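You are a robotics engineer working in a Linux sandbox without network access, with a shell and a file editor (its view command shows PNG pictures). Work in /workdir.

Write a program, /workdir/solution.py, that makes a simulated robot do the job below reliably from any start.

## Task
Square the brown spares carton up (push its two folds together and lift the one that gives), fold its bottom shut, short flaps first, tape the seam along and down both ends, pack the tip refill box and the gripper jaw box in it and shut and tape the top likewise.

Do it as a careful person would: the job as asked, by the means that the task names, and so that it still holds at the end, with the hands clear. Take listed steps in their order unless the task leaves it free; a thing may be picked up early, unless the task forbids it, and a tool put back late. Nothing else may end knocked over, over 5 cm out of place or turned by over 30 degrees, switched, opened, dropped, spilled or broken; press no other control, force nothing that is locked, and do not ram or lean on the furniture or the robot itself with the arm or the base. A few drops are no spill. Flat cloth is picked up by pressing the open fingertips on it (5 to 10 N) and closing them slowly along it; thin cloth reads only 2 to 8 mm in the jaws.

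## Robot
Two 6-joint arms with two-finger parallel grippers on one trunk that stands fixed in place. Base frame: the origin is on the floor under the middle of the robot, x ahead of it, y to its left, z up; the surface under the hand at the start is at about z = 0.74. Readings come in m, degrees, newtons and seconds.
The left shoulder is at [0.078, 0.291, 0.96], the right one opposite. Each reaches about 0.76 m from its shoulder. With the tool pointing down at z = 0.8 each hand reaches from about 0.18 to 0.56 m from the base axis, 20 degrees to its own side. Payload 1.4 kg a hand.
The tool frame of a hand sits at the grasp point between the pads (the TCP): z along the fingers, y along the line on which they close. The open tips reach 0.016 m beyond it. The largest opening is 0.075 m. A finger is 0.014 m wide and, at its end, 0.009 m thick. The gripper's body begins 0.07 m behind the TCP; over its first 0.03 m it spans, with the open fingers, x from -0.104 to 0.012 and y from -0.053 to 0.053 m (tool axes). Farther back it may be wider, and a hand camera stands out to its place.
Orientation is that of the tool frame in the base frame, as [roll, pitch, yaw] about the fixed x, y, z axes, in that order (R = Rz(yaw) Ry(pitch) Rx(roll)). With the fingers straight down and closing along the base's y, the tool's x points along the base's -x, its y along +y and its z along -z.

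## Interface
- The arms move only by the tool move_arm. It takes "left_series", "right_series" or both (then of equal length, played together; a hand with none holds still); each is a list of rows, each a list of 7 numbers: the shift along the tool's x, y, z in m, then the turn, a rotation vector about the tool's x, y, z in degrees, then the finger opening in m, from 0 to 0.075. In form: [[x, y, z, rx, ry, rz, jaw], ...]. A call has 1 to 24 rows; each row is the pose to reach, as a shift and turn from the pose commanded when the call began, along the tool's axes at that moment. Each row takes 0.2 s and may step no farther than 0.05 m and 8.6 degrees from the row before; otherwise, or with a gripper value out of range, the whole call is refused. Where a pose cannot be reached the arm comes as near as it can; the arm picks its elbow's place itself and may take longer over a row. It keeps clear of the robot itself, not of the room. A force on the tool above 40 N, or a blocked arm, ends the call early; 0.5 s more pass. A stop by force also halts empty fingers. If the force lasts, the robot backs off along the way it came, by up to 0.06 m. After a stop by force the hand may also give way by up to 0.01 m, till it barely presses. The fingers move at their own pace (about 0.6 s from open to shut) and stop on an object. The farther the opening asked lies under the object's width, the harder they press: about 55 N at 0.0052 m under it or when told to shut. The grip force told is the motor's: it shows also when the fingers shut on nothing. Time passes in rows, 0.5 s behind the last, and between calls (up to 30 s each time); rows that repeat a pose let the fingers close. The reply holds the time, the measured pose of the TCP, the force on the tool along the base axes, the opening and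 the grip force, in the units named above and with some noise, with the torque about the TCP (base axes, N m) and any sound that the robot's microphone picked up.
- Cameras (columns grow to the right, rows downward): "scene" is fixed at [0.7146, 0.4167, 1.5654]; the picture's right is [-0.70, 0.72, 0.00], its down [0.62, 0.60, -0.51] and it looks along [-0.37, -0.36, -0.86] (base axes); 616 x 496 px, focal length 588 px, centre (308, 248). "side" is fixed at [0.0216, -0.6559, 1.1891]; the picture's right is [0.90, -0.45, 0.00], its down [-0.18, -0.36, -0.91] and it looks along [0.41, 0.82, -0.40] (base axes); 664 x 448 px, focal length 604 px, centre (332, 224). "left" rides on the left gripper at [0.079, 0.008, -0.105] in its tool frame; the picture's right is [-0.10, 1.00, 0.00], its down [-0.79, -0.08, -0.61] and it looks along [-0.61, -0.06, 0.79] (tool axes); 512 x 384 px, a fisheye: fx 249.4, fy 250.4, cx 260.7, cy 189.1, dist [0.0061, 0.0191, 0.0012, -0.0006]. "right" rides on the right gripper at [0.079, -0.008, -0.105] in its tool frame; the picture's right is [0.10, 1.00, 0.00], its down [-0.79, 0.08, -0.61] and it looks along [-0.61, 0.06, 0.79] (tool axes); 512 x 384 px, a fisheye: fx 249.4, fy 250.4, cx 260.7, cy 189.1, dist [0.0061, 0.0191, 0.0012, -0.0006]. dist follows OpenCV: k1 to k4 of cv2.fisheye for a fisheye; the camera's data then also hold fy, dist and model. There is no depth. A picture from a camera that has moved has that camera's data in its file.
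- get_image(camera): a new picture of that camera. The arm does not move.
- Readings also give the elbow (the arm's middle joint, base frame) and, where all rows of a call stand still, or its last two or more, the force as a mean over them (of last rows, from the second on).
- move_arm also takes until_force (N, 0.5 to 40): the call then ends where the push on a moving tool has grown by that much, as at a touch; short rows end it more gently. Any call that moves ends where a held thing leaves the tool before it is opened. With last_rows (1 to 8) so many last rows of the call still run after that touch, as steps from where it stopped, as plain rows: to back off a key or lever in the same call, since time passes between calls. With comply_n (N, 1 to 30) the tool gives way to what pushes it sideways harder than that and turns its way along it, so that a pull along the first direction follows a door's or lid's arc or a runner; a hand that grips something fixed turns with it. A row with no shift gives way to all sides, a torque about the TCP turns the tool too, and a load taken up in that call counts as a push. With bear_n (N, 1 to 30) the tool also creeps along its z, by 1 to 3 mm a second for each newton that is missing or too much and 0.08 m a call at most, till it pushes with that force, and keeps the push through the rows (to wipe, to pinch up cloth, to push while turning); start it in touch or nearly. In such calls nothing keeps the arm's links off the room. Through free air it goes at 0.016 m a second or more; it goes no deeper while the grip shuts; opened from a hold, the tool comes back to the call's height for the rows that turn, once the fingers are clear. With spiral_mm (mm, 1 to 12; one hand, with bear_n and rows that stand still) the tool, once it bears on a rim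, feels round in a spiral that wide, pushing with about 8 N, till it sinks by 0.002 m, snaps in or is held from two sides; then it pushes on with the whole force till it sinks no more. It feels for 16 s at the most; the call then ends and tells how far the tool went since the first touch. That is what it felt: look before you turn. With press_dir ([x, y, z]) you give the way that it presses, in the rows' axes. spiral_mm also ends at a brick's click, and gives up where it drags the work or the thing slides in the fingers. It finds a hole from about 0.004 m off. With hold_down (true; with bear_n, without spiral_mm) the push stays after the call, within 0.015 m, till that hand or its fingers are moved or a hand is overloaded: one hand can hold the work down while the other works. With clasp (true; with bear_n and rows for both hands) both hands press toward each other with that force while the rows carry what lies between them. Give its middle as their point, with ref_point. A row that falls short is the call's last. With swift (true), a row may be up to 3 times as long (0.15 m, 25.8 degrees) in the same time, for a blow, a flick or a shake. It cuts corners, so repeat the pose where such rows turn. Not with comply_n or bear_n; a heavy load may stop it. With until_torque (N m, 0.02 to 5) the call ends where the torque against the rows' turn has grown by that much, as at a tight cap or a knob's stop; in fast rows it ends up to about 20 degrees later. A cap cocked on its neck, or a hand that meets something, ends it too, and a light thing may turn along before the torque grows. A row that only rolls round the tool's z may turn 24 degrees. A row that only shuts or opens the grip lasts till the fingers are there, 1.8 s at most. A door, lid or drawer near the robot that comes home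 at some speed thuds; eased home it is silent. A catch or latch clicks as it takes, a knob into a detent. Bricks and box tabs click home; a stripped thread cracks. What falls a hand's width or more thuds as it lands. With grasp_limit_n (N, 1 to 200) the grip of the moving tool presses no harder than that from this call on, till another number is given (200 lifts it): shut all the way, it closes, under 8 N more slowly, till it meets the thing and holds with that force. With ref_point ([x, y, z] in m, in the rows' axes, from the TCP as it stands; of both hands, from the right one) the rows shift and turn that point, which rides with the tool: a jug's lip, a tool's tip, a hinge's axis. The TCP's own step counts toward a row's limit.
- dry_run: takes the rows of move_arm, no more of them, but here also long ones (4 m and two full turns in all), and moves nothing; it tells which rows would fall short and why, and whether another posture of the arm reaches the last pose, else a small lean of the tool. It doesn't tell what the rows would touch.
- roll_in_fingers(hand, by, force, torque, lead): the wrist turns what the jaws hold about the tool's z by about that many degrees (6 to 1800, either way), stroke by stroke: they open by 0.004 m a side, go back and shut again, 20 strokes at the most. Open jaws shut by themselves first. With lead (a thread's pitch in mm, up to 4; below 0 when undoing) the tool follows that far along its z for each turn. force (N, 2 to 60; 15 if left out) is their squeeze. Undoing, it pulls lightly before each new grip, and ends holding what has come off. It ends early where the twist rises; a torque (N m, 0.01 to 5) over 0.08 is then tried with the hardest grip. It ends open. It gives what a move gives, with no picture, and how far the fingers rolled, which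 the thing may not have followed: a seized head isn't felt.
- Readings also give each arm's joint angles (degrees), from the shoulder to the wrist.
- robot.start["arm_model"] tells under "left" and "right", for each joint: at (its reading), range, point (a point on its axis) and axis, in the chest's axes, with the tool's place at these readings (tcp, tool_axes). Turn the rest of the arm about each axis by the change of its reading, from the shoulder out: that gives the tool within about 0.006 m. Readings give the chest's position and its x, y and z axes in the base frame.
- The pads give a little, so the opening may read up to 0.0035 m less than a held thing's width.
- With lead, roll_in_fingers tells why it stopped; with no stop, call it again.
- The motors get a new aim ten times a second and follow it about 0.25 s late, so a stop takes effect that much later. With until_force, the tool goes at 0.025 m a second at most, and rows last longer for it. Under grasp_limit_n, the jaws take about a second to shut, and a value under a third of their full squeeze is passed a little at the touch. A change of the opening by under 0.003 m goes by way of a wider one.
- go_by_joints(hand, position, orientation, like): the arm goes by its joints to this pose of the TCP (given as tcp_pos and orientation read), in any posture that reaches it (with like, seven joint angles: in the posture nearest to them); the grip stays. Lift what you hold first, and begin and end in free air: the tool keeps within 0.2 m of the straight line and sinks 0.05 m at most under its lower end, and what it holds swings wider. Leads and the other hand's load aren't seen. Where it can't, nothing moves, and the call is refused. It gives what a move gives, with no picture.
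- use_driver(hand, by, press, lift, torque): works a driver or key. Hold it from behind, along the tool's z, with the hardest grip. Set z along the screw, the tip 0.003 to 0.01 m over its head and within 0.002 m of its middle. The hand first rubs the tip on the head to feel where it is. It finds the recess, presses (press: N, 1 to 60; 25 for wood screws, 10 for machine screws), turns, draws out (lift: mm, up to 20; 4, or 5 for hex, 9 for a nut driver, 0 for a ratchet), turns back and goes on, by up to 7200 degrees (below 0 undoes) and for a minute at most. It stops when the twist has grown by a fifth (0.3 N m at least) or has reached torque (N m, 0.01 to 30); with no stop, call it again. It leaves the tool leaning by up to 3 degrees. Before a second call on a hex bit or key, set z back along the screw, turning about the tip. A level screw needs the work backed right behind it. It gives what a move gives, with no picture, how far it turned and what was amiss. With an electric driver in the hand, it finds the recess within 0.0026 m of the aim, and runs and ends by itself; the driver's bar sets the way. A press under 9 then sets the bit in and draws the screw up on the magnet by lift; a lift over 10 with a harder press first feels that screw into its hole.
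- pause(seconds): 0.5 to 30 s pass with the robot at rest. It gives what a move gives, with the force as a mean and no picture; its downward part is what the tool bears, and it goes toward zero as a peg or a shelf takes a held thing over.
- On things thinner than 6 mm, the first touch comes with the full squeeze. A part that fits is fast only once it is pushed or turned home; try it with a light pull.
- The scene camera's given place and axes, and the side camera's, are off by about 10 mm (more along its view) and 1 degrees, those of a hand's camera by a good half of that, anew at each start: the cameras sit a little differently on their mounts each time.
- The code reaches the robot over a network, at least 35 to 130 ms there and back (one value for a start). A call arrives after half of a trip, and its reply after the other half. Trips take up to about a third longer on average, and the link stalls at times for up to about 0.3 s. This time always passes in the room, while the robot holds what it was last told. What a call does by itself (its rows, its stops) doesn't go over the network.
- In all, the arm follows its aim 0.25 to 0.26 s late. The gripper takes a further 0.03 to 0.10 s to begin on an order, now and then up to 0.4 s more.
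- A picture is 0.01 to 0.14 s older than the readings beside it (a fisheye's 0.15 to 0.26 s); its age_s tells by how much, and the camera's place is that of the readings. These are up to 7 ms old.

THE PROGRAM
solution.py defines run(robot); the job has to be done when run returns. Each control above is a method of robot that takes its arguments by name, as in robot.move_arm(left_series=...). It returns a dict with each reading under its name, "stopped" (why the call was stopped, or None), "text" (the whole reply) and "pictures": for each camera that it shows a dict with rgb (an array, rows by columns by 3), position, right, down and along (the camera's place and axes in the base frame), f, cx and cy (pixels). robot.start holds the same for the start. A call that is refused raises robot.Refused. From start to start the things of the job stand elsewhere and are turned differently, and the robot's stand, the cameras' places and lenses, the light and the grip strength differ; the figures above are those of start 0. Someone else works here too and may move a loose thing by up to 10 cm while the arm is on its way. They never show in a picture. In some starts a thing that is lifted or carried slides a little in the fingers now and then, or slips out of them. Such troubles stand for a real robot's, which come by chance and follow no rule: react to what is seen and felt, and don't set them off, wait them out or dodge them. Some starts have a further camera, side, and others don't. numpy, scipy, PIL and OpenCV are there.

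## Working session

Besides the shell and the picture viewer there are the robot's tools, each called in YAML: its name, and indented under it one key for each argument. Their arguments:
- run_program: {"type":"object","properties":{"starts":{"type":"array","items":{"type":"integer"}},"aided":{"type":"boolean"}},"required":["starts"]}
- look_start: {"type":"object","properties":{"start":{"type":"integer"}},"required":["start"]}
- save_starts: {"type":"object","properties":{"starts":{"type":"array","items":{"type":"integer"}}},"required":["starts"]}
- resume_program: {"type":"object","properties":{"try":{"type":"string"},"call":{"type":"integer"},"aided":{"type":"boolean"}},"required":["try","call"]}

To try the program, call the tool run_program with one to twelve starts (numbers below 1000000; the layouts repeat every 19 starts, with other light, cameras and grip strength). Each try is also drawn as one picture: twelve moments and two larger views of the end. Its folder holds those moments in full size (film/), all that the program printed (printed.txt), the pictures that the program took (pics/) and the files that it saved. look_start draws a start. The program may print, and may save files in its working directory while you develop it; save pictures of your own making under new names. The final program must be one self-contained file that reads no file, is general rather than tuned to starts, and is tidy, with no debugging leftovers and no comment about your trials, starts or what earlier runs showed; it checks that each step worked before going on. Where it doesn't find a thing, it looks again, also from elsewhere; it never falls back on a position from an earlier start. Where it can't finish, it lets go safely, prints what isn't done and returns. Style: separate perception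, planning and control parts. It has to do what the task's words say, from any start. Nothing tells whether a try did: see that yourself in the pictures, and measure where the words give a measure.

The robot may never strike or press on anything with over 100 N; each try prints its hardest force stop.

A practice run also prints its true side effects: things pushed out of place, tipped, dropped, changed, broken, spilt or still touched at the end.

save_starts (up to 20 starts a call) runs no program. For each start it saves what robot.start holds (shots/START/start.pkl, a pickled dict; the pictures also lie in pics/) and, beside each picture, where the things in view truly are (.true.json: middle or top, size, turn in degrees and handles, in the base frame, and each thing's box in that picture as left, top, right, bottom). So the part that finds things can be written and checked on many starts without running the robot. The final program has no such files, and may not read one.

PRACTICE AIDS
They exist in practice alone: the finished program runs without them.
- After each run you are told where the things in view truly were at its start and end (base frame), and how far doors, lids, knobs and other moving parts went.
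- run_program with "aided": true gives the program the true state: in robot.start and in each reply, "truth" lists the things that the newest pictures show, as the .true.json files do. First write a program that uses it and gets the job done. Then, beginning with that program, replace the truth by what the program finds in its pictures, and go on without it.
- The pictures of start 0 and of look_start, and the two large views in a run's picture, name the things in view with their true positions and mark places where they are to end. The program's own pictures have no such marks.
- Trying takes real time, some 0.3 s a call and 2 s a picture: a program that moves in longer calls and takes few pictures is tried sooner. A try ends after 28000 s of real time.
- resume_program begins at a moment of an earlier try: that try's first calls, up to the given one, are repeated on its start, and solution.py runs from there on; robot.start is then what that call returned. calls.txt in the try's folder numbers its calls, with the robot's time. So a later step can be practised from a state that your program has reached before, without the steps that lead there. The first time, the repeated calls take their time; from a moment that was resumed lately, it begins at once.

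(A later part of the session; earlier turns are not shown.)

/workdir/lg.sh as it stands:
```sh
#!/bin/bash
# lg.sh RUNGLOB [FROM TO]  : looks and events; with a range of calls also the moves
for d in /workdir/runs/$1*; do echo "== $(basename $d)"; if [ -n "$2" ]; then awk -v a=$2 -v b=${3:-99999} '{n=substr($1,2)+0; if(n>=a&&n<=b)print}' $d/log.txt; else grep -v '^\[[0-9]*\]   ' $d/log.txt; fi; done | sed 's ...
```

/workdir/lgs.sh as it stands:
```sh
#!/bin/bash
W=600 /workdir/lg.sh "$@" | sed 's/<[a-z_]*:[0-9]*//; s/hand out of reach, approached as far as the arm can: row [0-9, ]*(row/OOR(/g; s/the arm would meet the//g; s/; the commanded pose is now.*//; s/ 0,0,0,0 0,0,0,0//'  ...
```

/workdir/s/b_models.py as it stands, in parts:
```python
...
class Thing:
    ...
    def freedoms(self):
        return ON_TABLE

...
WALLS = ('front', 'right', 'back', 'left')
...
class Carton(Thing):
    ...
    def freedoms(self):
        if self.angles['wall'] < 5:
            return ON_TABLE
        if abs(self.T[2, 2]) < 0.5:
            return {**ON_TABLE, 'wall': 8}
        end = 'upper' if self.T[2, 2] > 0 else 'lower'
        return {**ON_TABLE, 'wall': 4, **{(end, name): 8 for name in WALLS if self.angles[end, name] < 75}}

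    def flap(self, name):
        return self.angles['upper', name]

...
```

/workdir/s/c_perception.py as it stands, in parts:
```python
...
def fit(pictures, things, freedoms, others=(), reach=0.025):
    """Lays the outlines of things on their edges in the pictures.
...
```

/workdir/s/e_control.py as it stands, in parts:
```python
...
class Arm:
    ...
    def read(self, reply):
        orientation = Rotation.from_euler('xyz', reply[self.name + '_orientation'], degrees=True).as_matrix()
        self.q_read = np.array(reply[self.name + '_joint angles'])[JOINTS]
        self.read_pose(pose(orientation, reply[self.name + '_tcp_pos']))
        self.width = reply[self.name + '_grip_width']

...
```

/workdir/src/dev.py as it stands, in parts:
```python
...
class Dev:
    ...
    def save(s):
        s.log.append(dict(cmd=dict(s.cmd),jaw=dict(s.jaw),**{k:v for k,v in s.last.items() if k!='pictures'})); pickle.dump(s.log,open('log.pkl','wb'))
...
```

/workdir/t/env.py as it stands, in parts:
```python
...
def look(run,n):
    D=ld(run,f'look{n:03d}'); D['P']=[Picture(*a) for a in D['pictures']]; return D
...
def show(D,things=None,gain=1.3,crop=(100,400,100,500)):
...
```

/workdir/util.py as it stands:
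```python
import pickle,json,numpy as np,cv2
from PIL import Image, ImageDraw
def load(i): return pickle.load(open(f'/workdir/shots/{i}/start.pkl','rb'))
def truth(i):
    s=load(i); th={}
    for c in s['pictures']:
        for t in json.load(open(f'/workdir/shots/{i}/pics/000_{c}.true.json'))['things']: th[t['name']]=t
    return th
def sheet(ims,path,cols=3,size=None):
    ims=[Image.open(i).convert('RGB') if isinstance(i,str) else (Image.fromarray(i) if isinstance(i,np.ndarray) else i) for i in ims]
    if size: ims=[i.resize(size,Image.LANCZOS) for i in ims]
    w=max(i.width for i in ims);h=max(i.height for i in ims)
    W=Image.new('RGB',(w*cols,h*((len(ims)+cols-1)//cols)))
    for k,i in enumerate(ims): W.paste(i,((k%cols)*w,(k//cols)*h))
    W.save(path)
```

```bash
cd /workdir; C=210 ./lgs.sh 064_start3 | grep -v "view:" | sed -n 1,200p | cut -c1-200
```

```text
== 064_start3
[0] STEP find the carton 0s cpu 2
[3] L1 find:65 carton seen 294/298 s10.6 5s [379 88 746] y-124 up0.0 w2 err [-1 8 0] 0.5
[8] L2 find:65 carton seen 337/349 s10.5 1s [375 89 746] y-125 up0.0 w2 err [-5 9 0] 0.7
[73] L3 find:65 carton seen 336/347 s10.5 1s [378 90 746] y-125 up0.0 w2 err [-2 10 0] 0.7
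[73] calib lllllllllLrrrrrrrrrR [1.9 -0. 0.5 0.3 1.5 -2.3] [-1.4 0.7 0.2 3.8 0.1 -1.8] [0. 0. 0. 0. 0. 0.] [-4.3 -2.4 2.3 0.2 -0.3 0.4] [-6.9 0.1 3.5 -0. 0.5 -0.1] err [-9 -7 0]
[73] STEP find the other things 136s cpu 50
[84] L4 find:65 leaflet seen 517/580 s2.5 7s [715 173 741] y-91 err [5 7 0] 1.0
[84] L5 find:65 tape gun seen 166/202 s2.9 11s [283 -435 769] y-1 err [8 -4 0] 1.0
[84] L6 find:65 tip refill box seen 202/202 s3.3 6s [437 357 761] y-84 err [-1 3 0] 0.7
[84] L7 find:65 gripper jaw box seen 143/170 s3.4 1s [504 -283 758] y23 err [5 0 0] 1.0
[84] STEP square the carton up 162s cpu 79
[89] L8 confirm:75 tip refill box seen 96/102 s3.4 0s [436 360 761] y-84 err [-2 6 0] 0.4
[105] L9 find:65 tip refill box seen 101/104 s3.5 1s [424 374 761] y-84 err [0 6 0] 0.5
[110] L10 confirm:75 gripper jaw box seen 52/58 s3.4 0s [501 -284 758] y-156 err [2 -1 0] 1.4
[125] L11 find:65 gripper jaw box seen 47/52 s3.6 0s [470 -345 758] y172 err [6 -7 0] 0.6
[128] L12 confirm:75 tape gun seen 65/79 s3.4 0s [277 -434 769] y-1 err [2 -4 0] 0.6
[142] L13 find:65 tape gun seen 69/81 s3.4 0s [294 -596 769] y1 err [6 -6 0] 0.4
[151] L14 confirm:75 carton seen 207/208 s2.1 1s [368 72 746] y-125 up0.0 w2 err [-3 -1 0] 0.4
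[159] L15 find:65 carton seen 332/349 s2.2 2s [357 -9 746] y-96 up0.0 w2 err [1 2 0] 0.1
[167] L16 confirm:75 carton seen 228/229 s2.1 1s [355 -10 746] y-95 up0.0 w2 err [-1 0 0] 0.3
[175] L17 find:65 carton seen 339/354 s2.2 1s [363 -10 746] y-94 up0.0 w2 err [2 1 0] 0.6
[183] L18 confirm:75 carton seen 271/281 s2.2 1s [361 -9 746] y-94 up0.0 w2 err [0 2 0] 0.6
[211] L19 find:65 carton seen 325/346 s2.3 5s [370 82 814] y-96 up0.0 w89 err [1 1 0] 0.6 truew89 0,0,0,0 0,0,0,0
[211] STEP stand it on its top 405s cpu 117
[219] L20 confirm:75 carton seen 166/176 s3.4 1s [366 83 814] y-96 up0.0 w90 err [-2 2 0] 0.4 truew89 0,0,0,0 0,0,0,0
[234] L21 find:65 carton seen 257/298 s2.6 2s [358 -1 862] y-92 up1.0 w90 2,1,1,-1 0,0,0,0 err [3 1 1] 0.8 truew90 0,0,0,0 1,0,0,0
[234] STEP fold its bottom shut and tape it 461s cpu 126
[243] L22 confirm:75 carton seen 152/174 s2.4 1s [357 -1 862] y-93 up1.0 w90 0,1,2,-7 0,0,0,0 err [1 1 1] 0.3 truew90 0,0,0,0 1,0,0,0
[253] L23 find:65 carton seen 309/364 s2.4 5s [368 -3 862] y-92 up1.0 w89 -2,51,1,52 0,0,0,0 err [10 -3 1] 0.8 truew89 0,95,0,96 -1,0,1,0
[253] INTERRUPTED fold_short_flaps:506 a short flap sprang back
[264] L24 confirm:75 carton seen 198/234 s2.0 1s [360 0 862] y-92 up1.0 w90 -0,62,-0,51 0,0,0,0 err [3 1 1] 1.4 truew89 0,95,0,96 -1,0,1,0
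[273] L25 find:65 carton seen 297/354 s2.4 5s [366 -4 862] y-92 up1.0 w90 -1,97,1,99 0,0,0,0 err [8 -3 1] 0.7 truew89 0,97,0,98 -1,0,2,0
[279] L26 confirm:75 carton seen 219/256 s2.8 1s [363 -1 862] y-94 up1.0 w90 -1,97,1,99 0,0,0,0 err [4 0 1] 0.6 truew89 0,97,0,98 -1,0,2,0
[295] L27 find:65 carton seen 290/299 s2.6 2s [425 -45 862] y-32 up1.0 w87 0,97,-3,99 0,0,0,0 err [3 0 1] 0.8 truew87 0,97,-1,98 0,0,-0,0
[303] L28 confirm:75 carton seen 158/216 s2.9 1s [422 -45 862] y-33 up1.0 w88 -0,97,-1,99 0,0,0,0 err [0 0 1] 0.3 truew87 0,97,-1,98 0,0,-0,0
[318] L29 find:65 carton seen 293/300 s2.6 2s [427 -35 862] y-33 up1.0 w87 -0,97,0,99 0,0,0,0 err [3 0 1] 0.8 truew87 0,97,1,97 0,0,1,0
[326] L30 confirm:75 carton seen 192/225 s2.4 1s [427 -36 862] y-34 up1.0 w87 -1,97,1,99 0,0,0,0 err [3 -2 1] 0.2 truew87 0,97,1,97 0,0,1,0
[338] L31 find:65 carton seen 265/290 s2.7 3s [432 -38 862] y-34 up1.0 w87 50,97,1,99 0,0,0,0 err [5 1 1] 0.3 truew87 52,97,-0,97 1,0,2,0
[347] L32 confirm:75 carton seen 187/214 s2.3 1s [427 -40 862] y-34 up1.0 w87 54,97,0,99 0,0,0,0 err [0 -1 1] 0.9 truew87 52,97,-0,97 1,0,2,0
[356] L33 find:65 carton seen 258/279 s2.7 3s [436 -39 862] y-35 up1.0 w87 50,97,51,99 0,0,0,0 err [4 -4 1] 0.4 truew87 52,97,52,97 1,0,2,0
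[360] L34 confirm:75 tape gun seen 67/78 s3.4 0s [289 -596 769] y1 err [2 -6 0] 0.4
[369] L35 measure_grasp:158 grasp 18/25 [0.4 -0.7 1.5 0.5 1.9 -0.6]
[376] L36 confirm:75 carton seen 125/130 s3.3 1s [435 -37 862] y-36 up1.0 w87 49,97,48,99 0,0,0,0 err [2 -1 1] 0.2 truew87 52,97,52,97 1,0,2,0
[379] L37 confirm:75 carton seen 106/113 s3.3 1s [427 -35 862] y-35 up1.0 w88 90,97,90,99 0,0,0,0 err [-3 1 1] 0.3 truew87 90,97,90,97 1,0,1,0
[411] L38 find:65 tape gun seen 71/79 s3.4 0s [283 -598 769] y0 err [4 -6 0] 0.3
[417] L39 find:65 carton seen 215/240 s2.5 2s [431 -38 862] y-34 up1.0 w87 90,97,90,99 0,0,0,0 err [2 0 1] 0.8 truew87 90,97,90,97 2,0,-0,0
[417] tape [100. 100. 70.]
[417] STEP turn the carton over 807s cpu 186
[424] L40 confirm:75 carton seen 203/224 s2.2 1s [428 -38 862] y-35 up1.0 w88 90,97,90,99 0,0,0,0 err [-1 0 1] 0.2 truew87 90,97,90,97 2,0,-0,0
[436] L41 find:65 carton seen 226/259 s2.6 2s [422 -11 862] y-66 up1.0 w87 90,97,90,99 0,0,0,0 err [4 0 1] 0.9 truew87 90,96,90,97 2,0,0,0
[443] L42 confirm:75 carton seen 189/220 s2.3 1s [419 -10 862] y-66 up1.0 w87 90,97,90,99 0,0,0,0 err [1 1 1] 0.7 truew87 90,96,90,97 2,0,0,0
[454] L43 find:65 carton seen 246/290 s2.5 2s [396 -5 862] y-91 up1.0 w87 90,97,90,99 0,0,0,0 err [6 -2 1] 0.1 truew87 90,96,90,97 1,0,1,0
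[463] L44 confirm:75 carton seen 150/195 s2.2 1s [390 -3 862] y-90 up1.0 w87 90,97,90,99 0,0,0,0 err [0 0 1] 0.8 truew87 90,96,90,97 1,0,1,0
[477] L45 find:65 carton seen 277/316 s2.3 2s [409 -1 814] y-91 up0.0 w87 90,97,90,99 0,0,0,0 err [-1 0 0] 0.4 truew87 90,95,90,96 1,0,1,0
[486] L46 confirm:75 carton seen 149/159 s2.4 1s [413 0 814] y-92 up0.0 w87 90,97,90,99 0,0,0,0 err [3 1 0] 0.2 true w87 90,97,90,96 1,0,1,0
[502] L47 find:65 carton seen 238/290 s2.5 3s [362 1 795] y-92 up-1.0 w88 90,97,90,99 3,0,1,0 err [2 1 2] 0.9 true w87 90,94,90,95 1,0,1,0
[502] STEP pack the tip refill box 1002s cpu 239
[510] L48 confirm:75 carton seen 205/269 s2.4 1s [360 2 795] y-92 up1.0 w93 1,2,3,2 90,97,90,99 err [0 2 2] 0.7 truew93 1,0,1,0 90,94,90,95
[520] L49 find:65 carton seen 290/346 s2.4 2s [363 -4 795] y-92 up1.0 w93 1,-23,2,-25 90,97,90,99 err [2 1 1] 0.8 truew93 1,-23,1,-25 90,94,90,95
[525] L50 confirm:75 tip refill box seen 89/89 s3.5 0s [419 371 761] y-85 err [-5 3 0] 0.5
[534] L51 measure_grasp:158 grasp 27/27 [-2.3 -0.3 -1.2 0.3 -2.5 -1.1]
[536] L52 confirm:75 carton lost 1s [363 -4 795] y-92 up1.0 w93 1,-23,2,-25 90,97,90,99 err [2 1 1] 0.8 truew93 1,-23,1,-25 90,94,90,95
[536] INTERRUPTED confirm:80 the carton has moved
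[543] L53 find:65 carton seen 156/197 s4.3 1s [364 -1 795] y-92 up1.0 w92 3,-25,1,-26 90,97,90,99 err [3 3 1] 0.8 truew93 1,-23,1,-25 90,94,90,95
[546] L54 measure_grasp:158 grasp 27/27 [0. -0.1 -0.1 0.1 -0.2 0. ]
[548] L55 confirm:75 carton lost 1s [364 -1 795] y-92 up1.0 w92 3,-25,1,-26 90,97,90,99 err [3 3 1] 0.8 truew93 1,-23,1,-25 90,94,90,95
[548] INTERRUPTED confirm:80 the carton has moved
[554] L56 find:65 carton seen 156/198 s4.3 1s [364 -2 795] y-92 up1.0 w93 3,-24,1,-27 90,97,90,99 err [3 2 2] 0.7 truew93 1,-23,1,-25 90,97,90,95
[557] L57 measure_grasp:158 grasp 27/27 [0. -0. -0. 0.1 -0.2 0.1]
[559] L58 confirm:75 carton lost 1s [364 -2 795] y-92 up1.0 w93 3,-24,1,-27 90,97,90,99 err [3 2 2] 0.7 truew93 1,-23,1,-25 90,97,90,95
[559] INTERRUPTED confirm:80 the carton has moved
[566] L59 find:65 carton seen 151/201 s4.3 2s [364 -1 795] y-92 up1.0 w93 2,-25,1,-27 90,97,90,99 err [3 3 2] 0.8 truew93 1,-23,1,-25 90,97,90,95
[569] L60 measure_grasp:158 grasp 26/27 [0. -0. 0.1 0. -0.1 0.1]
[571] L61 confirm:75 carton lost 1s [364 -1 795] y-92 up1.0 w93 2,-25,1,-27 90,97,90,99 err [3 3 2] 0.8 truew93 1,-23,1,-25 90,97,90,95
[571] INTERRUPTED confirm:80 the carton has moved
[578] L62 find:65 carton seen 158/202 s4.3 1s [364 -1 795] y-92 up1.0 w92 2,-25,1,-26 90,97,90,99 err [2 3 2] 1.0 truew93 1,-23,1,-25 90,97,90,95
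[581] L63 measure_grasp:158 grasp 26/27 [0.1 -0. 0. -0. -0.2 0.1]
[583] L64 confirm:75 carton lost 1s [364 -1 795] y-92 up1.0 w92 2,-25,1,-26 90,97,90,99 err [2 3 2] 1.0 truew93 1,-23,1,-25 90,97,90,95
[583] INTERRUPTED confirm:80 the carton has moved
[589] L65 find:65 carton seen 162/201 s4.3 1s [364 -1 795] y-92 up1.0 w93 2,-24,1,-27 90,97,90,99 err [3 3 2] 0.8 truew93 1,-23,1,-25 90,97,90,95
[592] L66 measure_grasp:158 grasp 27/27 [0. -0. -0. -0.1 -0.1 0.1]
[594] L67 confirm:75 carton lost 1s [364 -1 795] y-92 up1.0 w93 2,-24,1,-27 90,97,90,99 err [3 3 2] 0.8 truew93 1,-23,1,-25 90,97,90,95
[594] INTERRUPTED confirm:80 the carton has moved
[608] L68 find:65 tip refill box seen 96/96 s3.5 0s [426 372 761] y-85 err [-1 5 0] 0.0
[610] END 1188s cpu 275
```

```bash
cd /workdir; cat s/c_perception.py
```

```text
# ======================================================================================================
# Perception
# ======================================================================================================

# Hue and saturation are the angle and the length of (log R/G, log G/B), with the table taken as a grey of 120.
# The contrast is the mix of red, green and blue that falls at the edge of a patch.
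Colour = namedtuple('Colour', 'hue saturation brightness contrast')
ANY = (-np.inf, np.inf)
COLOURS = {'card': Colour((38, 72), (0.31, 1.1), (28, 999), (1, 0, -1)),
           'tape': Colour((42, 72), (0.62, 1.3), (28, 999), (1, 0, -1)),
           'yellow': Colour((74, 105), (0.2, 9), (28, 999), (1, 0, -1)),
           'blue': Colour((-175, -100), (0.18, 9), (28, 999), (-1, 0, 1)),
           'paper': Colour((0, 110), (0.04, 0.25), (160, 999), (0.5, 0.2, 0)),
           'finger': Colour(ANY, (0, 0.25), (0, 85), (-0.3, -0.3, -0.3))}
VEIL_STEP = 4                               # pixels between the rays that trace what hides a thing


def sample(image, pixels):
    """The image's values at a table of pixel positions."""
    return cv2.remap(image, pixels.astype(np.float32), None, cv2.INTER_LINEAR, borderMode=cv2.BORDER_REPLICATE)


def nearest_solid(solids, origin, rays):
    return np.min([np.full(len(rays), np.inf)] + [solid.entry(T, origin, rays) for solid, T in solids], axis=0)


def nearest_sphere(spheres, origin, rays):
    centres = spheres[:, :3] - origin
    along = rays @ centres.T
    chord = spheres[:, 3] ** 2 - (centres ** 2).sum(axis=1) + along ** 2
    return np.where((chord > 0) & (along > 0), along - np.sqrt(abs(chord)), np.inf).min(axis=1)


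def camera_pose(data):
    return pose(axes(data['along'], np.array(data['right'])), data['position'])


class Picture:
    """A picture with its lens, the camera's pose, how well that is known, and where the robot hides the room."""

    def __init__(self, data, T, slack, robot, gains):
        self.data, self.T, self.slack = data, T, np.repeat(slack, 3)
        self.focal = np.array([data['f'], data.get('fy', data['f'])])
        self.centre = np.array([data['cx'], data['cy']])
        self.fisheye = np.r_[data['dist'][::-1], 1] if 'dist' in data else None
        rgb = cv2.GaussianBlur(data['rgb'].astype(np.float32), (0, 0), 0.7) + 3
        self.size = np.array(rgb.shape[1::-1])
        self.grid = np.stack(np.meshgrid(*(np.arange(0, n + VEIL_STEP, VEIL_STEP) for n in self.size)), axis=-1)
        self.veil = self._trace(robot)
        self.gains = self._table_gains(rgb, gains)
        self.rgb = rgb * self.gains
        red, green, blue = cv2.split(self.rgb)
        self.brightness = np.maximum(red, blue)
        self.saturation, hue = cv2.cartToPolar(np.log(red / green), np.log(green / blue), angleInDegrees=True)
        self.hue, self._masks = wrapped(hue), {}

    def _trace(self, robot):
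        rays, origin = self.rays(self.grid.reshape(-1, 2)), self.T[:3, 3]
        robot = robot[length(robot[:, :3] - origin) > robot[:, 3] + 0.028] * [1, 1, 1, 1.2] + [0, 0, 0, 0.005]
        depth = np.minimum(nearest_sphere(robot, origin, rays), nearest_solid(ROBOT_STAND, origin, rays))
        return cv2.erode(np.minimum(depth, 9).reshape(self.grid.shape[:2]), np.ones((3, 3)))

    def _table_gains(self, rgb, last):
        points = np.array(list(product(np.arange(0.22, 0.56, 0.01), np.arange(-0.5, 0.5, 0.01), [TABLE])))
        colours = sample(rgb, self.project(points)[None])[0][self.sees(points)]
        tints = np.log(colours / colours[:, 1:2])
        grey = colours[(abs(tints).max(axis=1) < 0.2) & (colours[:, 1] > 50)]
        return 120 / np.median(grey, axis=0) if len(grey) > 150 else last

    def seen_from(self, T, slack=None):
        """The same picture with another pose of its camera."""
        other = copy.copy(self)
        other.T, other.slack = T, self.slack if slack is None else np.repeat(slack, 3)
        return other

    def project(self, points):
        local = (points - self.T[:3, 3]) @ self.T[:3, :3]
        if self.fisheye is None:
            return local[:, :2] / np.maximum(local[:, 2:], 1e-3) * self.focal + self.centre
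        angle = np.minimum(np.arctan2(length(local[:, :2]), local[:, 2]), 1.7)
        radius = angle * np.polyval(self.fisheye, angle ** 2)
        return unit(local[:, :2]) * radius[:, None] * self.focal + self.centre

    def rays(self, pixels):
        flat = (pixels - self.centre) / self.focal
        if self.fisheye is None:
            return unit(np.c_[flat, np.ones(len(flat))]) @ self.T[:3, :3].T
        angle = radius = length(flat)
        for _ in range(8):
            angle = radius / np.polyval(self.fisheye, angle ** 2)
        return np.c_[unit(flat) * np.sin(angle)[:, None], np.cos(angle)] @ self.T[:3, :3].T

    def sees(self, points, veil=None):
        """Which points lie in the picture and before the veil."""
        pixels = self.project(points)
        inside = ((pixels > 4) & (pixels < self.size - 5)).all(axis=1)
        column, row = np.where(inside, np.round(pixels.T / VEIL_STEP), 0).astype(int)
        return inside & ((self.veil if veil is None else veil)[row, column] > length(points - self.T[:3, 3]))

    def mask(self, colour):
        if colour not in self._masks:
            measures = zip((self.hue, self.saturation, self.brightness), COLOURS[colour])
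            self._masks[colour] = np.float32(np.all([(low <= m) & (m < high) for m, (low, high) in measures], axis=0))
        return self._masks[colour]

    def evidence(self, colour):
        """An image that is 1 on patches of a colour, with the labels on them, and -1 on bare grey."""
        patches = self.mask(colour).astype(np.uint8)
        if colour == 'paper':
            patches = cv2.morphologyEx(patches, cv2.MORPH_CLOSE, np.ones((15, 15)))
        elif colour != 'card':
            joined = cv2.dilate(cv2.medianBlur(patches, 3), np.ones((7, 7)))
            for outline in cv2.findContours(joined, cv2.RETR_EXTERNAL, cv2.CHAIN_APPROX_SIMPLE)[0]:
                cv2.fillConvexPoly(joined, cv2.convexHull(outline), 1)
            patches = cv2.erode(joined, np.ones((7, 7)))
        return np.float32(np.where(patches, 1, np.where((self.saturation < 0.13) & (self.brightness < 165), -1, -0.1)))


def marks_of(thing):
    """The points along all edges of a thing."""
    return np.vstack([apply(T, solid.marks) for solid, T in thing.solids()])


def blends(colour, background):
    """Whether an edge of this colour can't be trusted against that background."""
    return background in (None, colour) or (colour in ('card', 'paper') and background != 'blue')


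def outline(picture, thing, others):
    """The marks of a thing that the picture should show against a background of another colour.

    Gives their numbers, the directions that lead out of the thing at them, and their colours.
    """
    origin, solids = picture.T[:3, 3], thing.solids()
    numbers, points, outward, colours, first = [], [], [], [], 0
    for solid, T in solids:
        facing = solid.normals @ apply(inv(T), origin) > solid.offsets
        rim = np.flatnonzero((facing[solid.mark_faces].sum(axis=1) == 1) & (solid.colour is not None))
        points.append(apply(T, solid.marks[rim]))
        out = unit(np.cross(points[-1] - origin, solid.mark_directions[rim] @ T[:3, :3].T))
        bulge = solid.normals[solid.mark_faces[rim]].sum(axis=1) @ T[:3, :3].T
        outward.append(out * np.sign((out * bulge).sum(axis=1))[:, None])
        numbers.append(first + rim)
        colours += [solid.colour] * len(rim)
        first += len(solid.marks)
    numbers, points, outward, colours = *map(np.concatenate, (numbers, points, outward)), np.array(colours)
    distance = length(points - origin)
    pixel = outward * (distance / picture.focal[0])[:, None]
    inner, near, outer = (unit(points + k * pixel - origin) for k in (-3, 0.2, 4))
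    around = solids_of(others)
    free = picture.sees(points) & (nearest_solid(around, origin, inner) > distance)
    for solid, T in solids + around:
        met = np.minimum(solid.entry(T, origin, near), solid.entry(T, origin, outer))
        blending = np.isin(colours, [colour for colour in COLOURS if blends(colour, solid.colour)])
        free &= np.where(blending, met == np.inf, met > distance - 0.004)
    return numbers[free], outward[free], colours[free]


def find_edges(picture, points, outward, colours, window):
    """Looks across an outline for where its colour ends.

    Gives how many pixels farther out that is (nan if it isn't found), and the pixels that a point's shift
    along each axis is worth.
    """
    pixels = picture.project(points)
    slopes = np.stack([picture.project(points + 1e-5 * axis) - pixels for axis in (X, Y, Z)], axis=2) / 1e-5
    along = np.einsum('nij,nj->ni', slopes, np.cross(outward, points - picture.T[:3, 3]))
    across = unit(np.c_[-along[:, 1], along[:, 0]])
    worth = np.einsum('ni,nij->nj', across, slopes)
    sign = np.sign((worth * outward).sum(axis=1))[:, None]
    steps = np.arange(-window - 3.5, window + 3.6, 0.5)
    lines = pixels[:, None] + (sign * across)[:, None] * steps[None, :, None]
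    fall, own = np.zeros(lines.shape[:2]), np.zeros(lines.shape[:2], bool)
    for colour in set(colours):
        rows = colours == colour
        contrast = sample(picture.rgb, lines[rows]) @ COLOURS[colour].contrast
        fall[rows] = np.roll(contrast, 2, axis=1) - np.roll(contrast, -2, axis=1)
        own[rows] = sample(picture.mask(colour), lines[rows]) > 0.5
    peak = (fall >= np.roll(fall, 1, axis=1)) & (fall > np.roll(fall, -1, axis=1)) & (fall > 7)
    peak &= (np.roll(own, 2, axis=1) | np.roll(own, 5, axis=1)) & ~np.roll(own, -6, axis=1)
    peak &= (abs(steps) <= window) & ((lines > 3) & (lines < picture.size - 4)).all(axis=2)
    best = np.where(peak, fall / (1 + (2 * steps / window) ** 2), 0).argmax(axis=1).clip(1, len(steps) - 2)
    rows = np.arange(len(points))
    before, at, after = (fall[rows, best + k] for k in (-1, 0, 1))
    fine = 0.25 * (before - after) / np.minimum(before - 2 * at + after, -1e-6)
    return np.where(peak[rows, best], steps[best] + fine, np.nan), sign * worth


def camera_effects(picture, points, worth):
    """By how many pixels each point crosses its edge as the camera shifts or turns by its slack."""
    R, levers = picture.T[:3, :3], points - picture.T[:3, 3]
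    return -np.c_[worth @ R, np.radians(np.cross(levers, worth) @ R)] * picture.slack


def robust_step(effects, misses, scales, state):
    """The step that takes up most of the misses, heedless of wild ones, while it keeps the state near zero."""
    step = np.zeros(len(state))
    for relax in (4, 2, 1, 1, 1):
        weights = 1 / ((relax * scales) ** 2 + (misses - effects @ step) ** 2)
        information = effects.T @ (weights[:, None] * effects)
        step = np.linalg.solve(information + np.eye(len(state)), effects.T @ (weights * misses) - state)
    return step, information


Fit = namedtuple('Fit', 'things cameras found expected scatter information')


def fit(pictures, things, freedoms, others=(), reach=0.025):
    """Lays the outlines of things on their edges in the pictures.

    freedoms gives for each thing the names of what may change, with how far each is thought to be off.
    The pose of each camera gives way too, as far as its slack allows.
    """
    pictures = [copy.copy(picture) for picture in pictures]
    spreads = np.concatenate([list(free.values()) for free in freedoms] + [p.slack for p in pictures])
    starts = np.cumsum([0] + [len(free) for free in freedoms] + [6] * len(pictures))
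    guesses, cameras, state = things, [p.T for p in pictures], np.zeros(len(spreads))
    for span in (reach, reach, reach / 2, reach / 4, 0, 0):
        rows, misses, owners, scales = [], [], [], []
        expected = np.zeros(len(things))
        for i, (thing, free) in enumerate(zip(things, freedoms)):
            marks = marks_of(thing)
            motions = [(marks_of(thing.nudged({name: 1e-3 * far})) - marks) / 1e-3 for name, far in free.items()]
            for j, picture in enumerate(pictures, len(things)):
                numbers, outward, colours = outline(picture, thing, [*others, *things[:i], *things[i + 1:]])
                if len(numbers) < 4:
                    continue
                distance = np.median(length(marks[numbers] - picture.T[:3, 3]))
                window = int(np.clip(span * picture.focal[0] / distance, 3, 45))
                miss, worth = find_edges(picture, marks[numbers], outward, colours, window)
                row = np.zeros((len(numbers), len(state)))
                for k, motion in enumerate(motions):
                    row[:, starts[i] + k] = (worth * motion[numbers]).sum(axis=1)
                row[:, starts[j]:starts[j + 1]] = camera_effects(picture, marks[numbers], worth)
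                seen = np.isfinite(miss)
                expected[i] += len(miss)
                rows.append(row[seen])
                misses.append(miss[seen])
                owners.append(np.full(seen.sum(), i))
                scales.append(np.full(seen.sum(), max(0.7, window / 5)))
        if not rows:
            return Fit(guesses, cameras, expected, expected, np.inf, np.zeros((len(state),) * 2))
        rows, misses, owners, scales = map(np.concatenate, (rows, misses, owners, scales))
        step, information = robust_step(rows, misses, scales, state)
        state = state + step
        changes = np.split(state * spreads, starts[1:-1])
        things = [guess.nudged(dict(zip(free, change))) for guess, free, change in zip(guesses, freedoms, changes)]
        for picture, T, change in zip(pictures, cameras, changes[len(things):]):
            picture.T = T @ twist(change)
    found = np.bincount(owners[abs(misses - rows @ step) < 1.5], minlength=len(things))
    scatter = length(spreads[:2] * np.sqrt(np.diag(np.linalg.inv(information + np.eye(len(state))))[:2]))
    return Fit(things, [p.T for p in pictures], found, expected, scatter, information / np.outer(spreads, spreads))


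def search(pictures, thing, others, region, yaws, count=3):
    """Tries a resting thing at all places of a region, turned by each yaw; gives where it covers its colours best."""
    cell, border = 0.005, 64
    xs, ys = (np.arange(low - border * cell, high + border * cell, cell) for low, high in region)
    floor = np.stack(np.meshgrid(xs, ys, indexing='ij'), axis=-1).reshape(-1, 2)
    points, colours = [], []
    for solid, T in thing.solids():
        if solid.colour:
            middle = solid.corners.mean(axis=0)
            for share, every in ((0.92, 3), (0.55, 6)):
                points.append(apply(T, middle + share * (solid.marks[::every] - middle)))
                colours += [solid.colour] * len(points[-1])
    points = np.vstack(points) - thing.T[:3, 3] * [1, 1, 0]
    storey = 0.01 if np.ptp(points[:, 2]) < 0.08 else 0.025
    layers = list(zip(colours, TABLE + storey * np.round((points[:, 2] - TABLE) / storey)))
    maps = {layer: np.zeros((len(xs), len(ys)), np.float32) for layer in layers}
    around = solids_of(others)
    for picture in pictures:
        hidden = nearest_solid(around, picture.T[:3, 3], picture.rays(picture.grid.reshape(-1, 2)))
        veil = np.minimum(picture.veil, hidden.reshape(picture.veil.shape))
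        evidence = {colour: np.where(cv2.resize(hidden.reshape(veil.shape), picture.size) < 9, 0, 1).astype(np.float32)
                    * picture.evidence(colour) for colour in set(colours)}
        for (colour, height), layer in maps.items():
            spots = np.c_[floor, np.full(len(floor), height)]
            values = sample(evidence[colour], picture.project(spots).reshape(*layer.shape, 2))
            layer += values * picture.sees(spots, veil).reshape(layer.shape)
    scores = np.zeros((len(yaws), len(xs) - 2 * border, len(ys) - 2 * border), np.float32)
    for score, yaw in zip(scores, yaws):
        for layer, (i, j) in zip(layers, border + np.round((points @ rot(Z, yaw).T)[:, :2] / cell).astype(int)):
            score += maps[layer][i:i + score.shape[0], j:j + score.shape[1]]
    places = []
    while len(places) < count and scores.max() > 0.15 * len(points):
        k, i, j = np.unravel_index(scores.argmax(), scores.shape)
        places.append(thing.at(pose(rot(Z, yaws[k]) @ thing.T[:3, :3], [xs[i + border], ys[j + border], 0])))
        scores[abs(wrapped(yaws - yaws[k], thing.period)) < 20, max(i - 5, 0):i + 6, max(j - 5, 0):j + 6] = 0
    return places


def locate(pictures, guesses, others, region=None, turn=180):
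    """Finds a thing in the pictures, at one of the guessed poses or else anywhere in a region.

    Gives the thing as it fits best and a verdict: 'seen', 'hidden' if the pictures can't tell, or 'lost'.
    """
    def merit(result):
        """Of fits that look alike, the first is preferred, and then the nearest to a guess of the same posture."""
        T = result.things[0].T
        way = min(length((T - guess.T)[:3, 3]) + length((T - guess.T)[2, :3]) for guess in guesses)
        return 2 * result.found[0] - result.expected[0] - 100 * way + 15 * (result is results[0])

    def share(result):
        return result.found[0] / max(result.expected[0], 1)

    results = [fit(pictures, [guess], [guess.freedoms()], others) for guess in guesses]
    if region is not None and (share(max(results, key=merit)) < 0.75 or max(results, key=merit).found[0] < 25):
        for guess in guesses:
            yaws = np.arange(-min(turn, guess.period / 2), min(turn, guess.period / 2), 6.0)
            results += [fit(pictures, [place], [place.freedoms()], others)
                        for place in search(pictures, guess, others, region, yaws)]
    best = max(results, key=merit)
    if best.found[0] >= 25 and share(best) >= 0.6 and best.scatter < max(0.009, 2 * min(p.slack[0] for p in pictures)):
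        return best.things[0], 'seen'
    return guesses[0], 'lost' if results[0].expected[0] >= 25 and share(results[0]) < 0.6 else 'hidden'


def seen_grasp(picture, mount, thing, grasp):
    """How a hand truly holds a thing, going by the thing's first solid in that hand's picture."""
    solid, T = thing.parts()[0]
    held = Thing(thing.name, [(solid, inv(grasp) @ T)]).at(resting=False)
    result = fit([picture.seen_from(mount, (0.001, 0.2))], [held], [IN_FINGERS], reach=0.015)
    return grasp @ inv(result.things[0].T) if result.found[0] >= max(12, 0.55 * result.expected[0]) else grasp


def in_view(picture, points, solids):
    origin = picture.T[:3, 3]
    return picture.sees(points) & (nearest_solid(solids, origin, unit(points - origin)) > length(points - origin) - 0.012)


def taped_shares(pictures, carton, others):
    """How much tape shows on the left wall, the seam and the right wall; nan where no picture can tell.

    Tape is known as a band of its width whose colour differs from that of the board on both sides of it.
    """
    rim, solids, shares = carton.rim(), solids_of([carton, *others]), []
    pictures = [picture.seen_from(T) for picture, T in zip(pictures, fit(pictures, [carton], [{}], others).cameras)]
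    wall = np.c_[np.full(10, LONG / 2 + BOARD), np.zeros(10), np.linspace(-0.008, -0.03, 10)]
    for line, out in ((wall * [-1, 1, 1], -X), (np.linspace([-0.09, 0, BOARD], [0.09, 0, BOARD], 19), Z), (wall, X)):
        votes = np.full((1 + len(pictures), len(line)), -1)
        lanes = [apply(rim, line + across * Y) for across in np.linspace(-0.042, 0.042, 29)]
        for vote, picture in zip(votes, pictures):
            seen = np.all([in_view(picture, lane, solids) for lane in lanes[::7]], axis=0)
            seen &= unit(picture.T[:3, 3] - lanes[14]) @ rim[:3, :3] @ out > 0.25
            colours = np.log(sample(picture.rgb, np.array([picture.project(lane) for lane in lanes])))
            near, far = colours[4:13] - colours[:9], colours[16:25] - colours[20:]
            steps = (near * far).sum(axis=2) / np.maximum(length(near), length(far)).clip(1e-3)
            vote[seen] = (steps.max(axis=0) > 0.055)[seen]
        votes = votes.max(axis=0)
        shares.append(votes[votes >= 0].mean() if (votes >= 0).mean() > 0.5 else np.nan)
    return np.array(shares)


def shows_inside(picture, carton, box):
    """Whether the box's colour shows within the carton's walls."""
    points = np.array(list(product(np.arange(-0.1, 0.1, 0.002), np.arange(-0.066, 0.066, 0.002), [-0.055])))
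    pixels = picture.project(points := apply(carton.rim(), points))
    return (sample(picture.mask(box.colour), pixels[None])[0] * in_view(picture, points, carton.solids())).mean() > 0.01


Sighting = namedtuple('Sighting', 'camera q T information')
JOINT_SCATTER = np.array([0.15, 0.2, 0.2, 0.4, 0.4, 0.5])
SCENE_SLACK = (0.012, 1.1)


def sight(picture, carton, camera, q=None):
    """Where a camera stands relative to the carton, going by its picture alone; None if that shows too little."""
    result = fit([picture], [carton], [{}], reach=0.04)
    if result.found[0] < max(100 if q is None else 40, 0.7 * result.expected[0]):
        return None
    return Sighting(camera, q, inv(carton.T) @ result.cameras[0], result.information)


# Stretches of an open finger's outline as its own camera sees them, and the side on which the finger ends.
FINGER_EDGES = [((-0.0268, 0.0406, 0.0055), (-0.0434, 0.0406, -0.0205), -Y),
                ((0.0015, 0.0453, 0.0095), (0.0035, 0.0469, -0.0085), Y),
                ((0.0045, 0.0497, -0.0185), (0.0065, 0.0574, -0.0425), Y)]


def sight_fingers(picture, hand):
    """Where a hand's camera sits on the tool, going by the open fingers in a picture whose pose is the mount."""
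    points, outward = [], []
    for (start, end, side), mirror in product(FINGER_EDGES, ([1, 1, 1], [1, -1, 1])):
        points.append(np.linspace(start, end, 10) * mirror)
        out = unit(np.cross(points[-1] - picture.T[:3, 3], points[-1][-1] - points[-1][0]))
        outward.append(out * np.sign(out @ (side * mirror))[:, None])
    points, outward, mount, state = np.vstack(points), np.vstack(outward), picture.T, np.zeros(6)
    for window in (16, 10, 5, 3, 3):
        misses, worth = find_edges(picture, points, outward, np.full(len(points), 'finger'), window)
        seen = np.isfinite(misses)
        effects = camera_effects(picture, points, worth)[seen]
        step, information = robust_step(effects, misses[seen], max(0.7, window / 5), state)
        state = state + step
        picture.T = mount @ twist(state * picture.slack)
    if (abs(misses[seen]) < 1).sum() < 0.7 * len(points):
        return None
    return Sighting(hand, None, picture.T, information / np.outer(picture.slack, picture.slack))


def calibrate(kinematics, mounts, sightings, carton):
    """Finds the errors of the joint readings and the cameras' mounts from sightings of the carton and the fingers.

    Gives the offsets of each arm's joints, the true mount of each camera, and the carton where it truly lies.
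    """
    spreads = np.r_[0.05, 0.05, 5, np.repeat(SCENE_SLACK, 3), np.tile([1.5] * 6 + [0.006] * 3 + [0.5] * 3, 2)]
    weights = []
    for seen in sightings:
        scatter = np.linalg.inv(seen.information + np.diag(np.repeat([0.1, 20.0], 3) ** -2))
        scatter += np.diag(np.repeat([0.0008, 0.1], 3) ** 2)
        if seen.q is not None:
            T = kinematics[seen.camera].forward(seen.q) @ mounts[seen.camera]
            effects = np.array([untwist(inv(T) @ kinematics[seen.camera].forward(seen.q + step) @ mounts[seen.camera])
                                for step in np.diag(JOINT_SCATTER)])
            scatter += effects.T @ effects
        weights.append(np.linalg.cholesky(np.linalg.inv(scatter)).T)

    def unpack(state):
        place, scene, left, left_mount, right, right_mount = np.split(state * spreads, [3, 9, 15, 21, 27])
        errors = {'scene': scene, 'left': left_mount, 'right': right_mount}
        return ({'left': left, 'right': right}, {camera: T @ twist(errors[camera]) for camera, T in mounts.items()},
                pose(rot(Z, place[2]) @ carton.T[:3, :3], carton.T[:3, 3] + [*place[:2], 0]))

    def misses(state):
        offsets, cameras, place = unpack(state)
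        out = [state]
        for seen, weight in zip(sightings, weights):
            T = cameras[seen.camera]
            if seen.q is not None:
                T = inv(place) @ kinematics[seen.camera].forward(seen.q + offsets[seen.camera]) @ T
            elif seen.camera == 'scene':
                T = inv(place) @ T
            miss = weight @ untwist(inv(seen.T) @ T)
            out.append(miss / (1 + miss @ miss / 25) ** 0.25)
        return np.concatenate(out)

    offsets, cameras, place = unpack(least_squares(misses, np.zeros(len(spreads)), ftol=1e-4).x)
    return offsets, cameras, carton.at(place)


class Cameras:
    """Takes pictures, each with the best knowledge of where its camera stands."""

    def __init__(self, robot, arms):
        self.robot, self.arms = robot, arms
        self.told = {name: camera_pose(robot.start['pictures'][name]) for name in ('scene', *HANDS)}
        self.told.update({hand: inv(arm.reading) @ self.told[hand] for hand, arm in arms.items()})
        self.mounts, self.gains = dict(self.told), dict.fromkeys(self.told, np.ones(3, np.float32))
        self.slack = {'scene': SCENE_SLACK, **dict.fromkeys(HANDS, (0.012, 2.5))}

    def take(self, name):
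        """A picture; one from a hand is taken again as long as that hand sways."""
        arm = self.arms.get(name)
        for _ in range(5):
            data = self.robot.get_image(camera=name)['pictures'][name]
            if not arm:
                break
            before = arm.reading
            arm.read_pose(camera_pose(data) @ inv(self.told[name]))
            if np.less(apart(before, arm.reading), (0.002, 0.6)).all():
                break
        T = self.mounts[name]
        robot = np.vstack([each.kinematics.spheres(each.q, each.width) for each in self.arms.values()])
        picture = Picture(data, arm.T @ T if arm else T, self.slack[name], robot, self.gains[name])
        self.gains[name] = picture.gains
        return picture

    def sight_fingers(self, hand, pictures):
        """In the median of many pictures the room blurs away and the fingers stay."""
        data = {**pictures[0].data, 'rgb': np.median([p.data['rgb'] * p.gains for p in pictures], axis=0)}
        nothing = np.array([[0, 0, -9, 0]])
        return sight_fingers(Picture(data, self.mounts[hand], (0.007, 0.5), nothing, np.ones(3, np.float32)), hand)

    def adopt(self, mounts, sighted):
        self.mounts = mounts
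        self.slack.update({name: (0.0015, 0.12) if name == 'scene' else (0.002, 0.5) for name in sighted})
```

```bash
cd /workdir; cat t/env.py | head -70; for s in 5 6 8; do C=210 ./lgs.sh 064_start$s | grep -v "view:" | grep -B2 -A1 "INTERR\|calib " | cut -c1-200; done
```

```text
import re,sys,glob,pickle,time,json,os; sys.path.insert(0,'/workdir')
for f in sorted(glob.glob('/workdir/s/[a-z]_*.py')): exec(compile(open(f).read(),f,'exec'))
from util import load,truth,sheet
from PIL import Image
np.set_printoptions(precision=1,suppress=True,linewidth=190)
S0=load(0); K={h:Kinematics(S0['arm_model'][h],np.array(S0['chest position'])) for h in HANDS}
def robot_spheres(r): return np.vstack([K[h].spheres(np.array(r[h+'_joint angles'])[JOINTS],r[h+'_grip_width']) for h in HANDS])
def overlay(p,rgb,things,scale=1,all=False):
    im=cv2.resize(rgb,None,fx=scale,fy=scale,interpolation=cv2.INTER_CUBIC)
    for t in things:
        n,o,c=outline(p,t,[x for x in things if x is not t]); M=marks_of(t)
        if all:
            for q in p.project(M): cv2.circle(im,tuple(np.round((q+.5)*scale-.5).astype(int)),0,(0,255,255),-1)
        if len(n)<1: continue
        m,_=find_edges(p,M[n],o,c,3)
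        for q,k in zip(p.project(M[n]),m): cv2.circle(im,tuple(np.round((q+.5)*scale-.5).astype(int)),1,(0,255,0) if abs(k)<1.5 else (255,0,0),-1)
    return im
def true_things(t):
    out={}
    if 'brown spares carton' in t:
        c=t['brown spares carton']; yaw=c['yaw']; yaw=wrapped(yaw+90,180)-90
        if 'brown spares carton right wall' in t: d=np.subtract(t['brown spares carton right wall']['centre'],c['centre']); yaw=np.degrees(np.arctan2(d[1],d[0]))
        out['carton']=Carton().at(level(c['centre'],yaw)@pose(p=[0.07,0,0])@LYING)
    for n,s,c in(('tip refill box',(0.135,0.052,0.042),'yellow'),('gripper jaw box',(0.125,0.05,0.036),'blue')):
        if n in t: out[n]=Box(n,s,c).at(level(t[n]['centre'],t[n]['yaw']))
    if 'blue tape gun' in t: g=t['blue tape gun']; out['tape gun']=tape_gun().at(level(g['centre'],g['yaw']+82)@pose(p=[-0.031,-0.147,0]))
    if 'leaflet' in t: out['leaflet']=leaflet().at(level(t['leaflet']['centre'],t['leaflet']['yaw']))
    return out

G1=np.ones(3,np.float32)
def err(a,b): d=a.T[:3,3]-b.T[:3,3]; return f"{1000*d[0]:.0f},{1000*d[1]:.0f},{wrapped(yaw_of(a.T)-yaw_of(b.T),a.period):.0f}"
class Loader(pickle.Unpickler):
    def persistent_load(s,n): return globals().get(n)
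def ld(run,name): return Loader(open(glob.glob(f'/workdir/runs/{run}*/{name}.pkl')[0],'rb')).load()
def look(run,n):
    D=ld(run,f'look{n:03d}'); D['P']=[Picture(*a) for a in D['pictures']]; return D
def mm(v): return np.round(1000*np.asarray(v)).astype(int)
def show(D,things=None,gain=1.3,crop=(100,400,100,500)):
    things=things or [D['thing']]; r=fit(D['P'],things[:1],[things[0].freedoms()],D['others']); ims=[]
    for p,T in zip(D['P'],r.cameras):
        p=copy.copy(p); p.T=T; im=overlay(p,np.clip(p.rgb*gain,0,255).astype(np.uint8),list(r.things)+things[1:]+list(D['others']))
        if im.shape[0]>400: a,b,c,d=crop; im=cv2.resize(im[a:b,c:d],(512,384))
        ims.append(im)
    while len(ims)%3 and len(ims)>3: ims.append(ims[0]*0)
    Image.fromarray(np.vstack([np.hstack(ims[i:i+3]) for i in range(0,len(ims),3)])).save('/workdir/tmp/a.png'); return r
[8] L2 find:65 carton seen 365/374 s10.1 1s [330 -28 746] y-69 up0.0 w2 err [2 4 0] 0.5
[64] L3 find:65 carton seen 367/376 s10.1 1s [332 -28 746] y-69 up0.0 w2 err [4 5 0] 0.7
[64] calib lllllllllLrrrrrrrrrRS [-0.3 0.2 0.7 0.7 -0.8 3.2] [-0.6 0.1 1. 1.4 0.2 -0.7] [-5.9 8.7 -19.9 -0.9 0.9 0.5] [-1.6 -2.2 -4.1 0.1 0.2 0. ] [1. 6.5 3.1 0.1 -0.2 -0.3] err [-7 -2 0]
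[64] STEP find the other things 116s cpu 42
--
[138] L14 confirm:75 carton seen 229/240 s1.9 1s [358 -8 746] y-90 up0.0 w2 err [-2 0 0] 0.3
[161] L15 find:65 carton seen 382/383 s2.1 5s [366 -40 746] y-92 up0.0 w2 err [4 -1 0] 0.1
[161] INTERRUPTED square_up:288 the carton did not open
[170] L16 confirm:75 carton seen 268/272 s1.8 1s [361 -38 746] y-92 up0.0 w2 err [-1 1 0] 0.3
--
[186] L18 confirm:75 carton seen 219/233 s2.0 1s [360 -9 746] y-91 up0.0 w2 err [-3 3 0] 0.1
[209] L19 find:65 carton seen 368/369 s2.1 5s [368 -47 746] y-94 up0.0 w2 err [5 -1 0] 0.7
[209] INTERRUPTED square_up:288 the carton did not open
[219] L20 confirm:75 carton seen 270/278 s1.8 1s [363 -45 746] y-94 up0.0 w2 err [0 1 0] 0.8
[8] L2 find:65 carton seen 273/285 s11.2 1s [300 69 746] y-102 up0.0 w2 err [0 7 0] 0.2
[72] L3 find:65 carton seen 245/247 s11.3 1s [300 66 746] y-102 up0.0 w2 err [0 5 0] 0.2
[72] calib lllllllllLrrrrrrrrrR [0.7 0.3 -0.4 -3.4 -1.2 1.3] [-1.1 0.4 -0.4 -0.9 1.4 -2.1] [0. 0. 0. 0. 0. 0.] [3.7 1.1 6.7 -0.6 -0.1 0.4] [-6.2 -0.7 -4.9 -0.1 0.5 -0.3] err [15 -8 0]
[72] STEP find the other things 121s cpu 47
--
[460] L43 measure_grasp:158 grasp 20/23 [-2. -0.1 4.6 0.1 -1.1 -1. ]
[462] L44 confirm:75 carton lost 1s [351 4 795] y-89 up1.0 w93 2,-22,1,-22 90,97,90,99 err [-1 0 2] 0.1 truew93 1,-21,-0,-21 90,92,90,93
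[462] INTERRUPTED confirm:80 the carton has moved
[468] L45 find:65 carton seen 161/231 s4.2 11s [352 3 795] y-89 up1.0 w93 2,-22,1,-22 90,97,90,99 err [0 0 2] 0.3 truew93 1,-21,-0,-21 90,92,90,93
--
[538] L55 confirm:75 carton seen 205/238 s2.2 1s [351 2 795] y-88 up1.0 w92 -2,-24,1,-23 90,97,90,99 err [-1 0 1] 0.9 truew93 1,-21,-0,-21 90,90,90,90
[548] L56 find:65 carton seen 223/317 s2.8 35s [355 2 795] y-89 up1.0 w93 -0,50,1,59 90,97,90,99 err [3 0 2] 0.1 truew93 0,96,-0,80 90,90,90,90
[548] INTERRUPTED fold_short_flaps:506 a short flap sprang back
[558] L57 confirm:75 carton seen 162/264 s2.3 1s [350 3 795] y-87 up1.0 w92 1,43,-0,60 90,97,90,99 err [-1 1 2] 1.9 truew93 0,96,-0,80 90,90,90,90
[568] L58 find:65 carton seen 238/316 s2.6 31s [355 3 795] y-89 up1.0 w93 -0,97,1,58 90,97,90,99 err [3 1 2] 0.1 truew93 0,98,-0,80 90,90,90,90
[568] INTERRUPTED fold_short_flaps:506 a short flap sprang back
[579] L59 confirm:75 carton seen 172/244 s2.2 1s [349 1 795] y-88 up1.0 w92 -0,97,-0,60 90,97,90,99 err [-3 -1 2] 0.6 truew93 0,98,-0,80 90,90,90,90
[8] L2 find:65 carton seen 398/411 s10.0 1s [463 -83 746] y-58 up0.0 w2 err [-3 2 0] 1.0
[57] L3 find:65 carton seen 402/416 s10.0 1s [462 -84 746] y-58 up0.0 w2 err [-4 1 0] 0.9
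[57] calib lllllllllLrrrrrrrrrRS [1.3 -0.5 1.1 -2.5 1.2 0.4] [-2.3 0.2 0.9 0.5 -2.5 -1.4] [-16.7 -7. -20.8 0.6 0.7 1. ] [2.4 5.8 5.3 -0.3 0.4 0.4] [-0.7 -4.3 -6.6 0. 0.4 -0.2] err [-1 -7 0]
[57] STEP find the other things 113s cpu 39
--
[87] L9 find:65 tip refill box seen 45/45 s3.4 0s [527 367 761] y-164 err [-4 2 0] 0.5
[91] L10 confirm:75 tape gun seen 125/139 s2.9 0s [333 -584 769] y-1 err [1 -5 0] 0.9
[98] INTERRUPTED go:134 stopped in row 2 (right hand): the held thing left the tool
[105] L11 find:65 tape gun seen 145/164 s3.8 1s [329 -586 769] y-3 err [9 -10 0] 1.5
[108] L12 confirm:75 tape gun seen 138/155 s2.9 0s [324 -582 769] y-3 err [3 -6 0] 1.4
[115] INTERRUPTED go:134 stopped in row 3 (right hand): the held thing left the tool
[123] L13 find:65 tape gun seen 146/172 s3.7 1s [318 -575 769] y-5 err [8 -10 0] 1.4
```

```bash
cd /workdir; export OMP_NUM_THREADS=1; python3 - <<'E'
exec(open('t/env.py').read())
ims=[]
for run,n in (('064_start3',23),('064_start3',52),('064_start6',56)):
    D=look(run,n); show(D,[D['true']]); ims.append(np.array(Image.open('tmp/a.png')))
    print(run,n,len(D['P']))
    for g in D['guesses']+[D['true']]:
        r=fit(D['P'],[g],[g.freedoms()],D['others']); t=r.things[0]
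        print([round(g.flap(w)) for w in WALLS],r.found,r.expected,[round(t.flap(w)) for w in WALLS])
Image.fromarray(np.vstack([i[:384] for i in ims])).save('tmp/a.png')
E
```

```text
064_start3 23 3
[0, 97, 2, 99] [288] [338.] [-2, 97, 1, 99]
[0, 97, 2, 50] [283] [336.] [-2, 97, 2, 52]
[0, 50, 2, 90] [286] [332.] [-2, 55, 1, 90]
[0, 50, 2, 50] [309] [364.] [-2, 51, 1, 52]
[0, 1, 2, -7] [264] [345.] [-1, 3, 2, 1]
[0, 95, 0, 96] [282] [333.] [0, 95, 1, 96]
064_start3 52 2
[1, -23, 2, -25] [34] [78.] [1, -23, 3, -24]
[1, -23, 1, -25] [36] [84.] [1, -23, 2, -24]
064_start6 56 3
[-2, 97, 1, 84] [206] [310.] [0, 97, 2, 84]
[-2, 97, 1, 50] [218] [317.] [0, 97, 1, 58]
[-2, 50, 1, 90] [206] [309.] [0, 50, 2, 90]
[-2, 50, 1, 50] [218] [317.] [0, 50, 1, 58]
[-2, -24, 1, -23] [178] [294.] [0, -24, 2, -1]
[0, 96, 0, 80] [222] [317.] [0, 96, 1, 80]Traceback (most recent call last):
  File "<stdin>", line 9, in <module>
    return _nx.concatenate(arrs, 0, dtype=dtype, casting=casting)
           ~~~~~~~~~~~~~~~^^^^^^^^^^^^^^^^^^^^^^^^^^^^^^^^^^^^^^^
ValueError: all the input array dimensions except for the concatenation axis must match exactly, but along dimension 1, the array at index 0 has size 1536 and the array at index 1 has size 1024
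```

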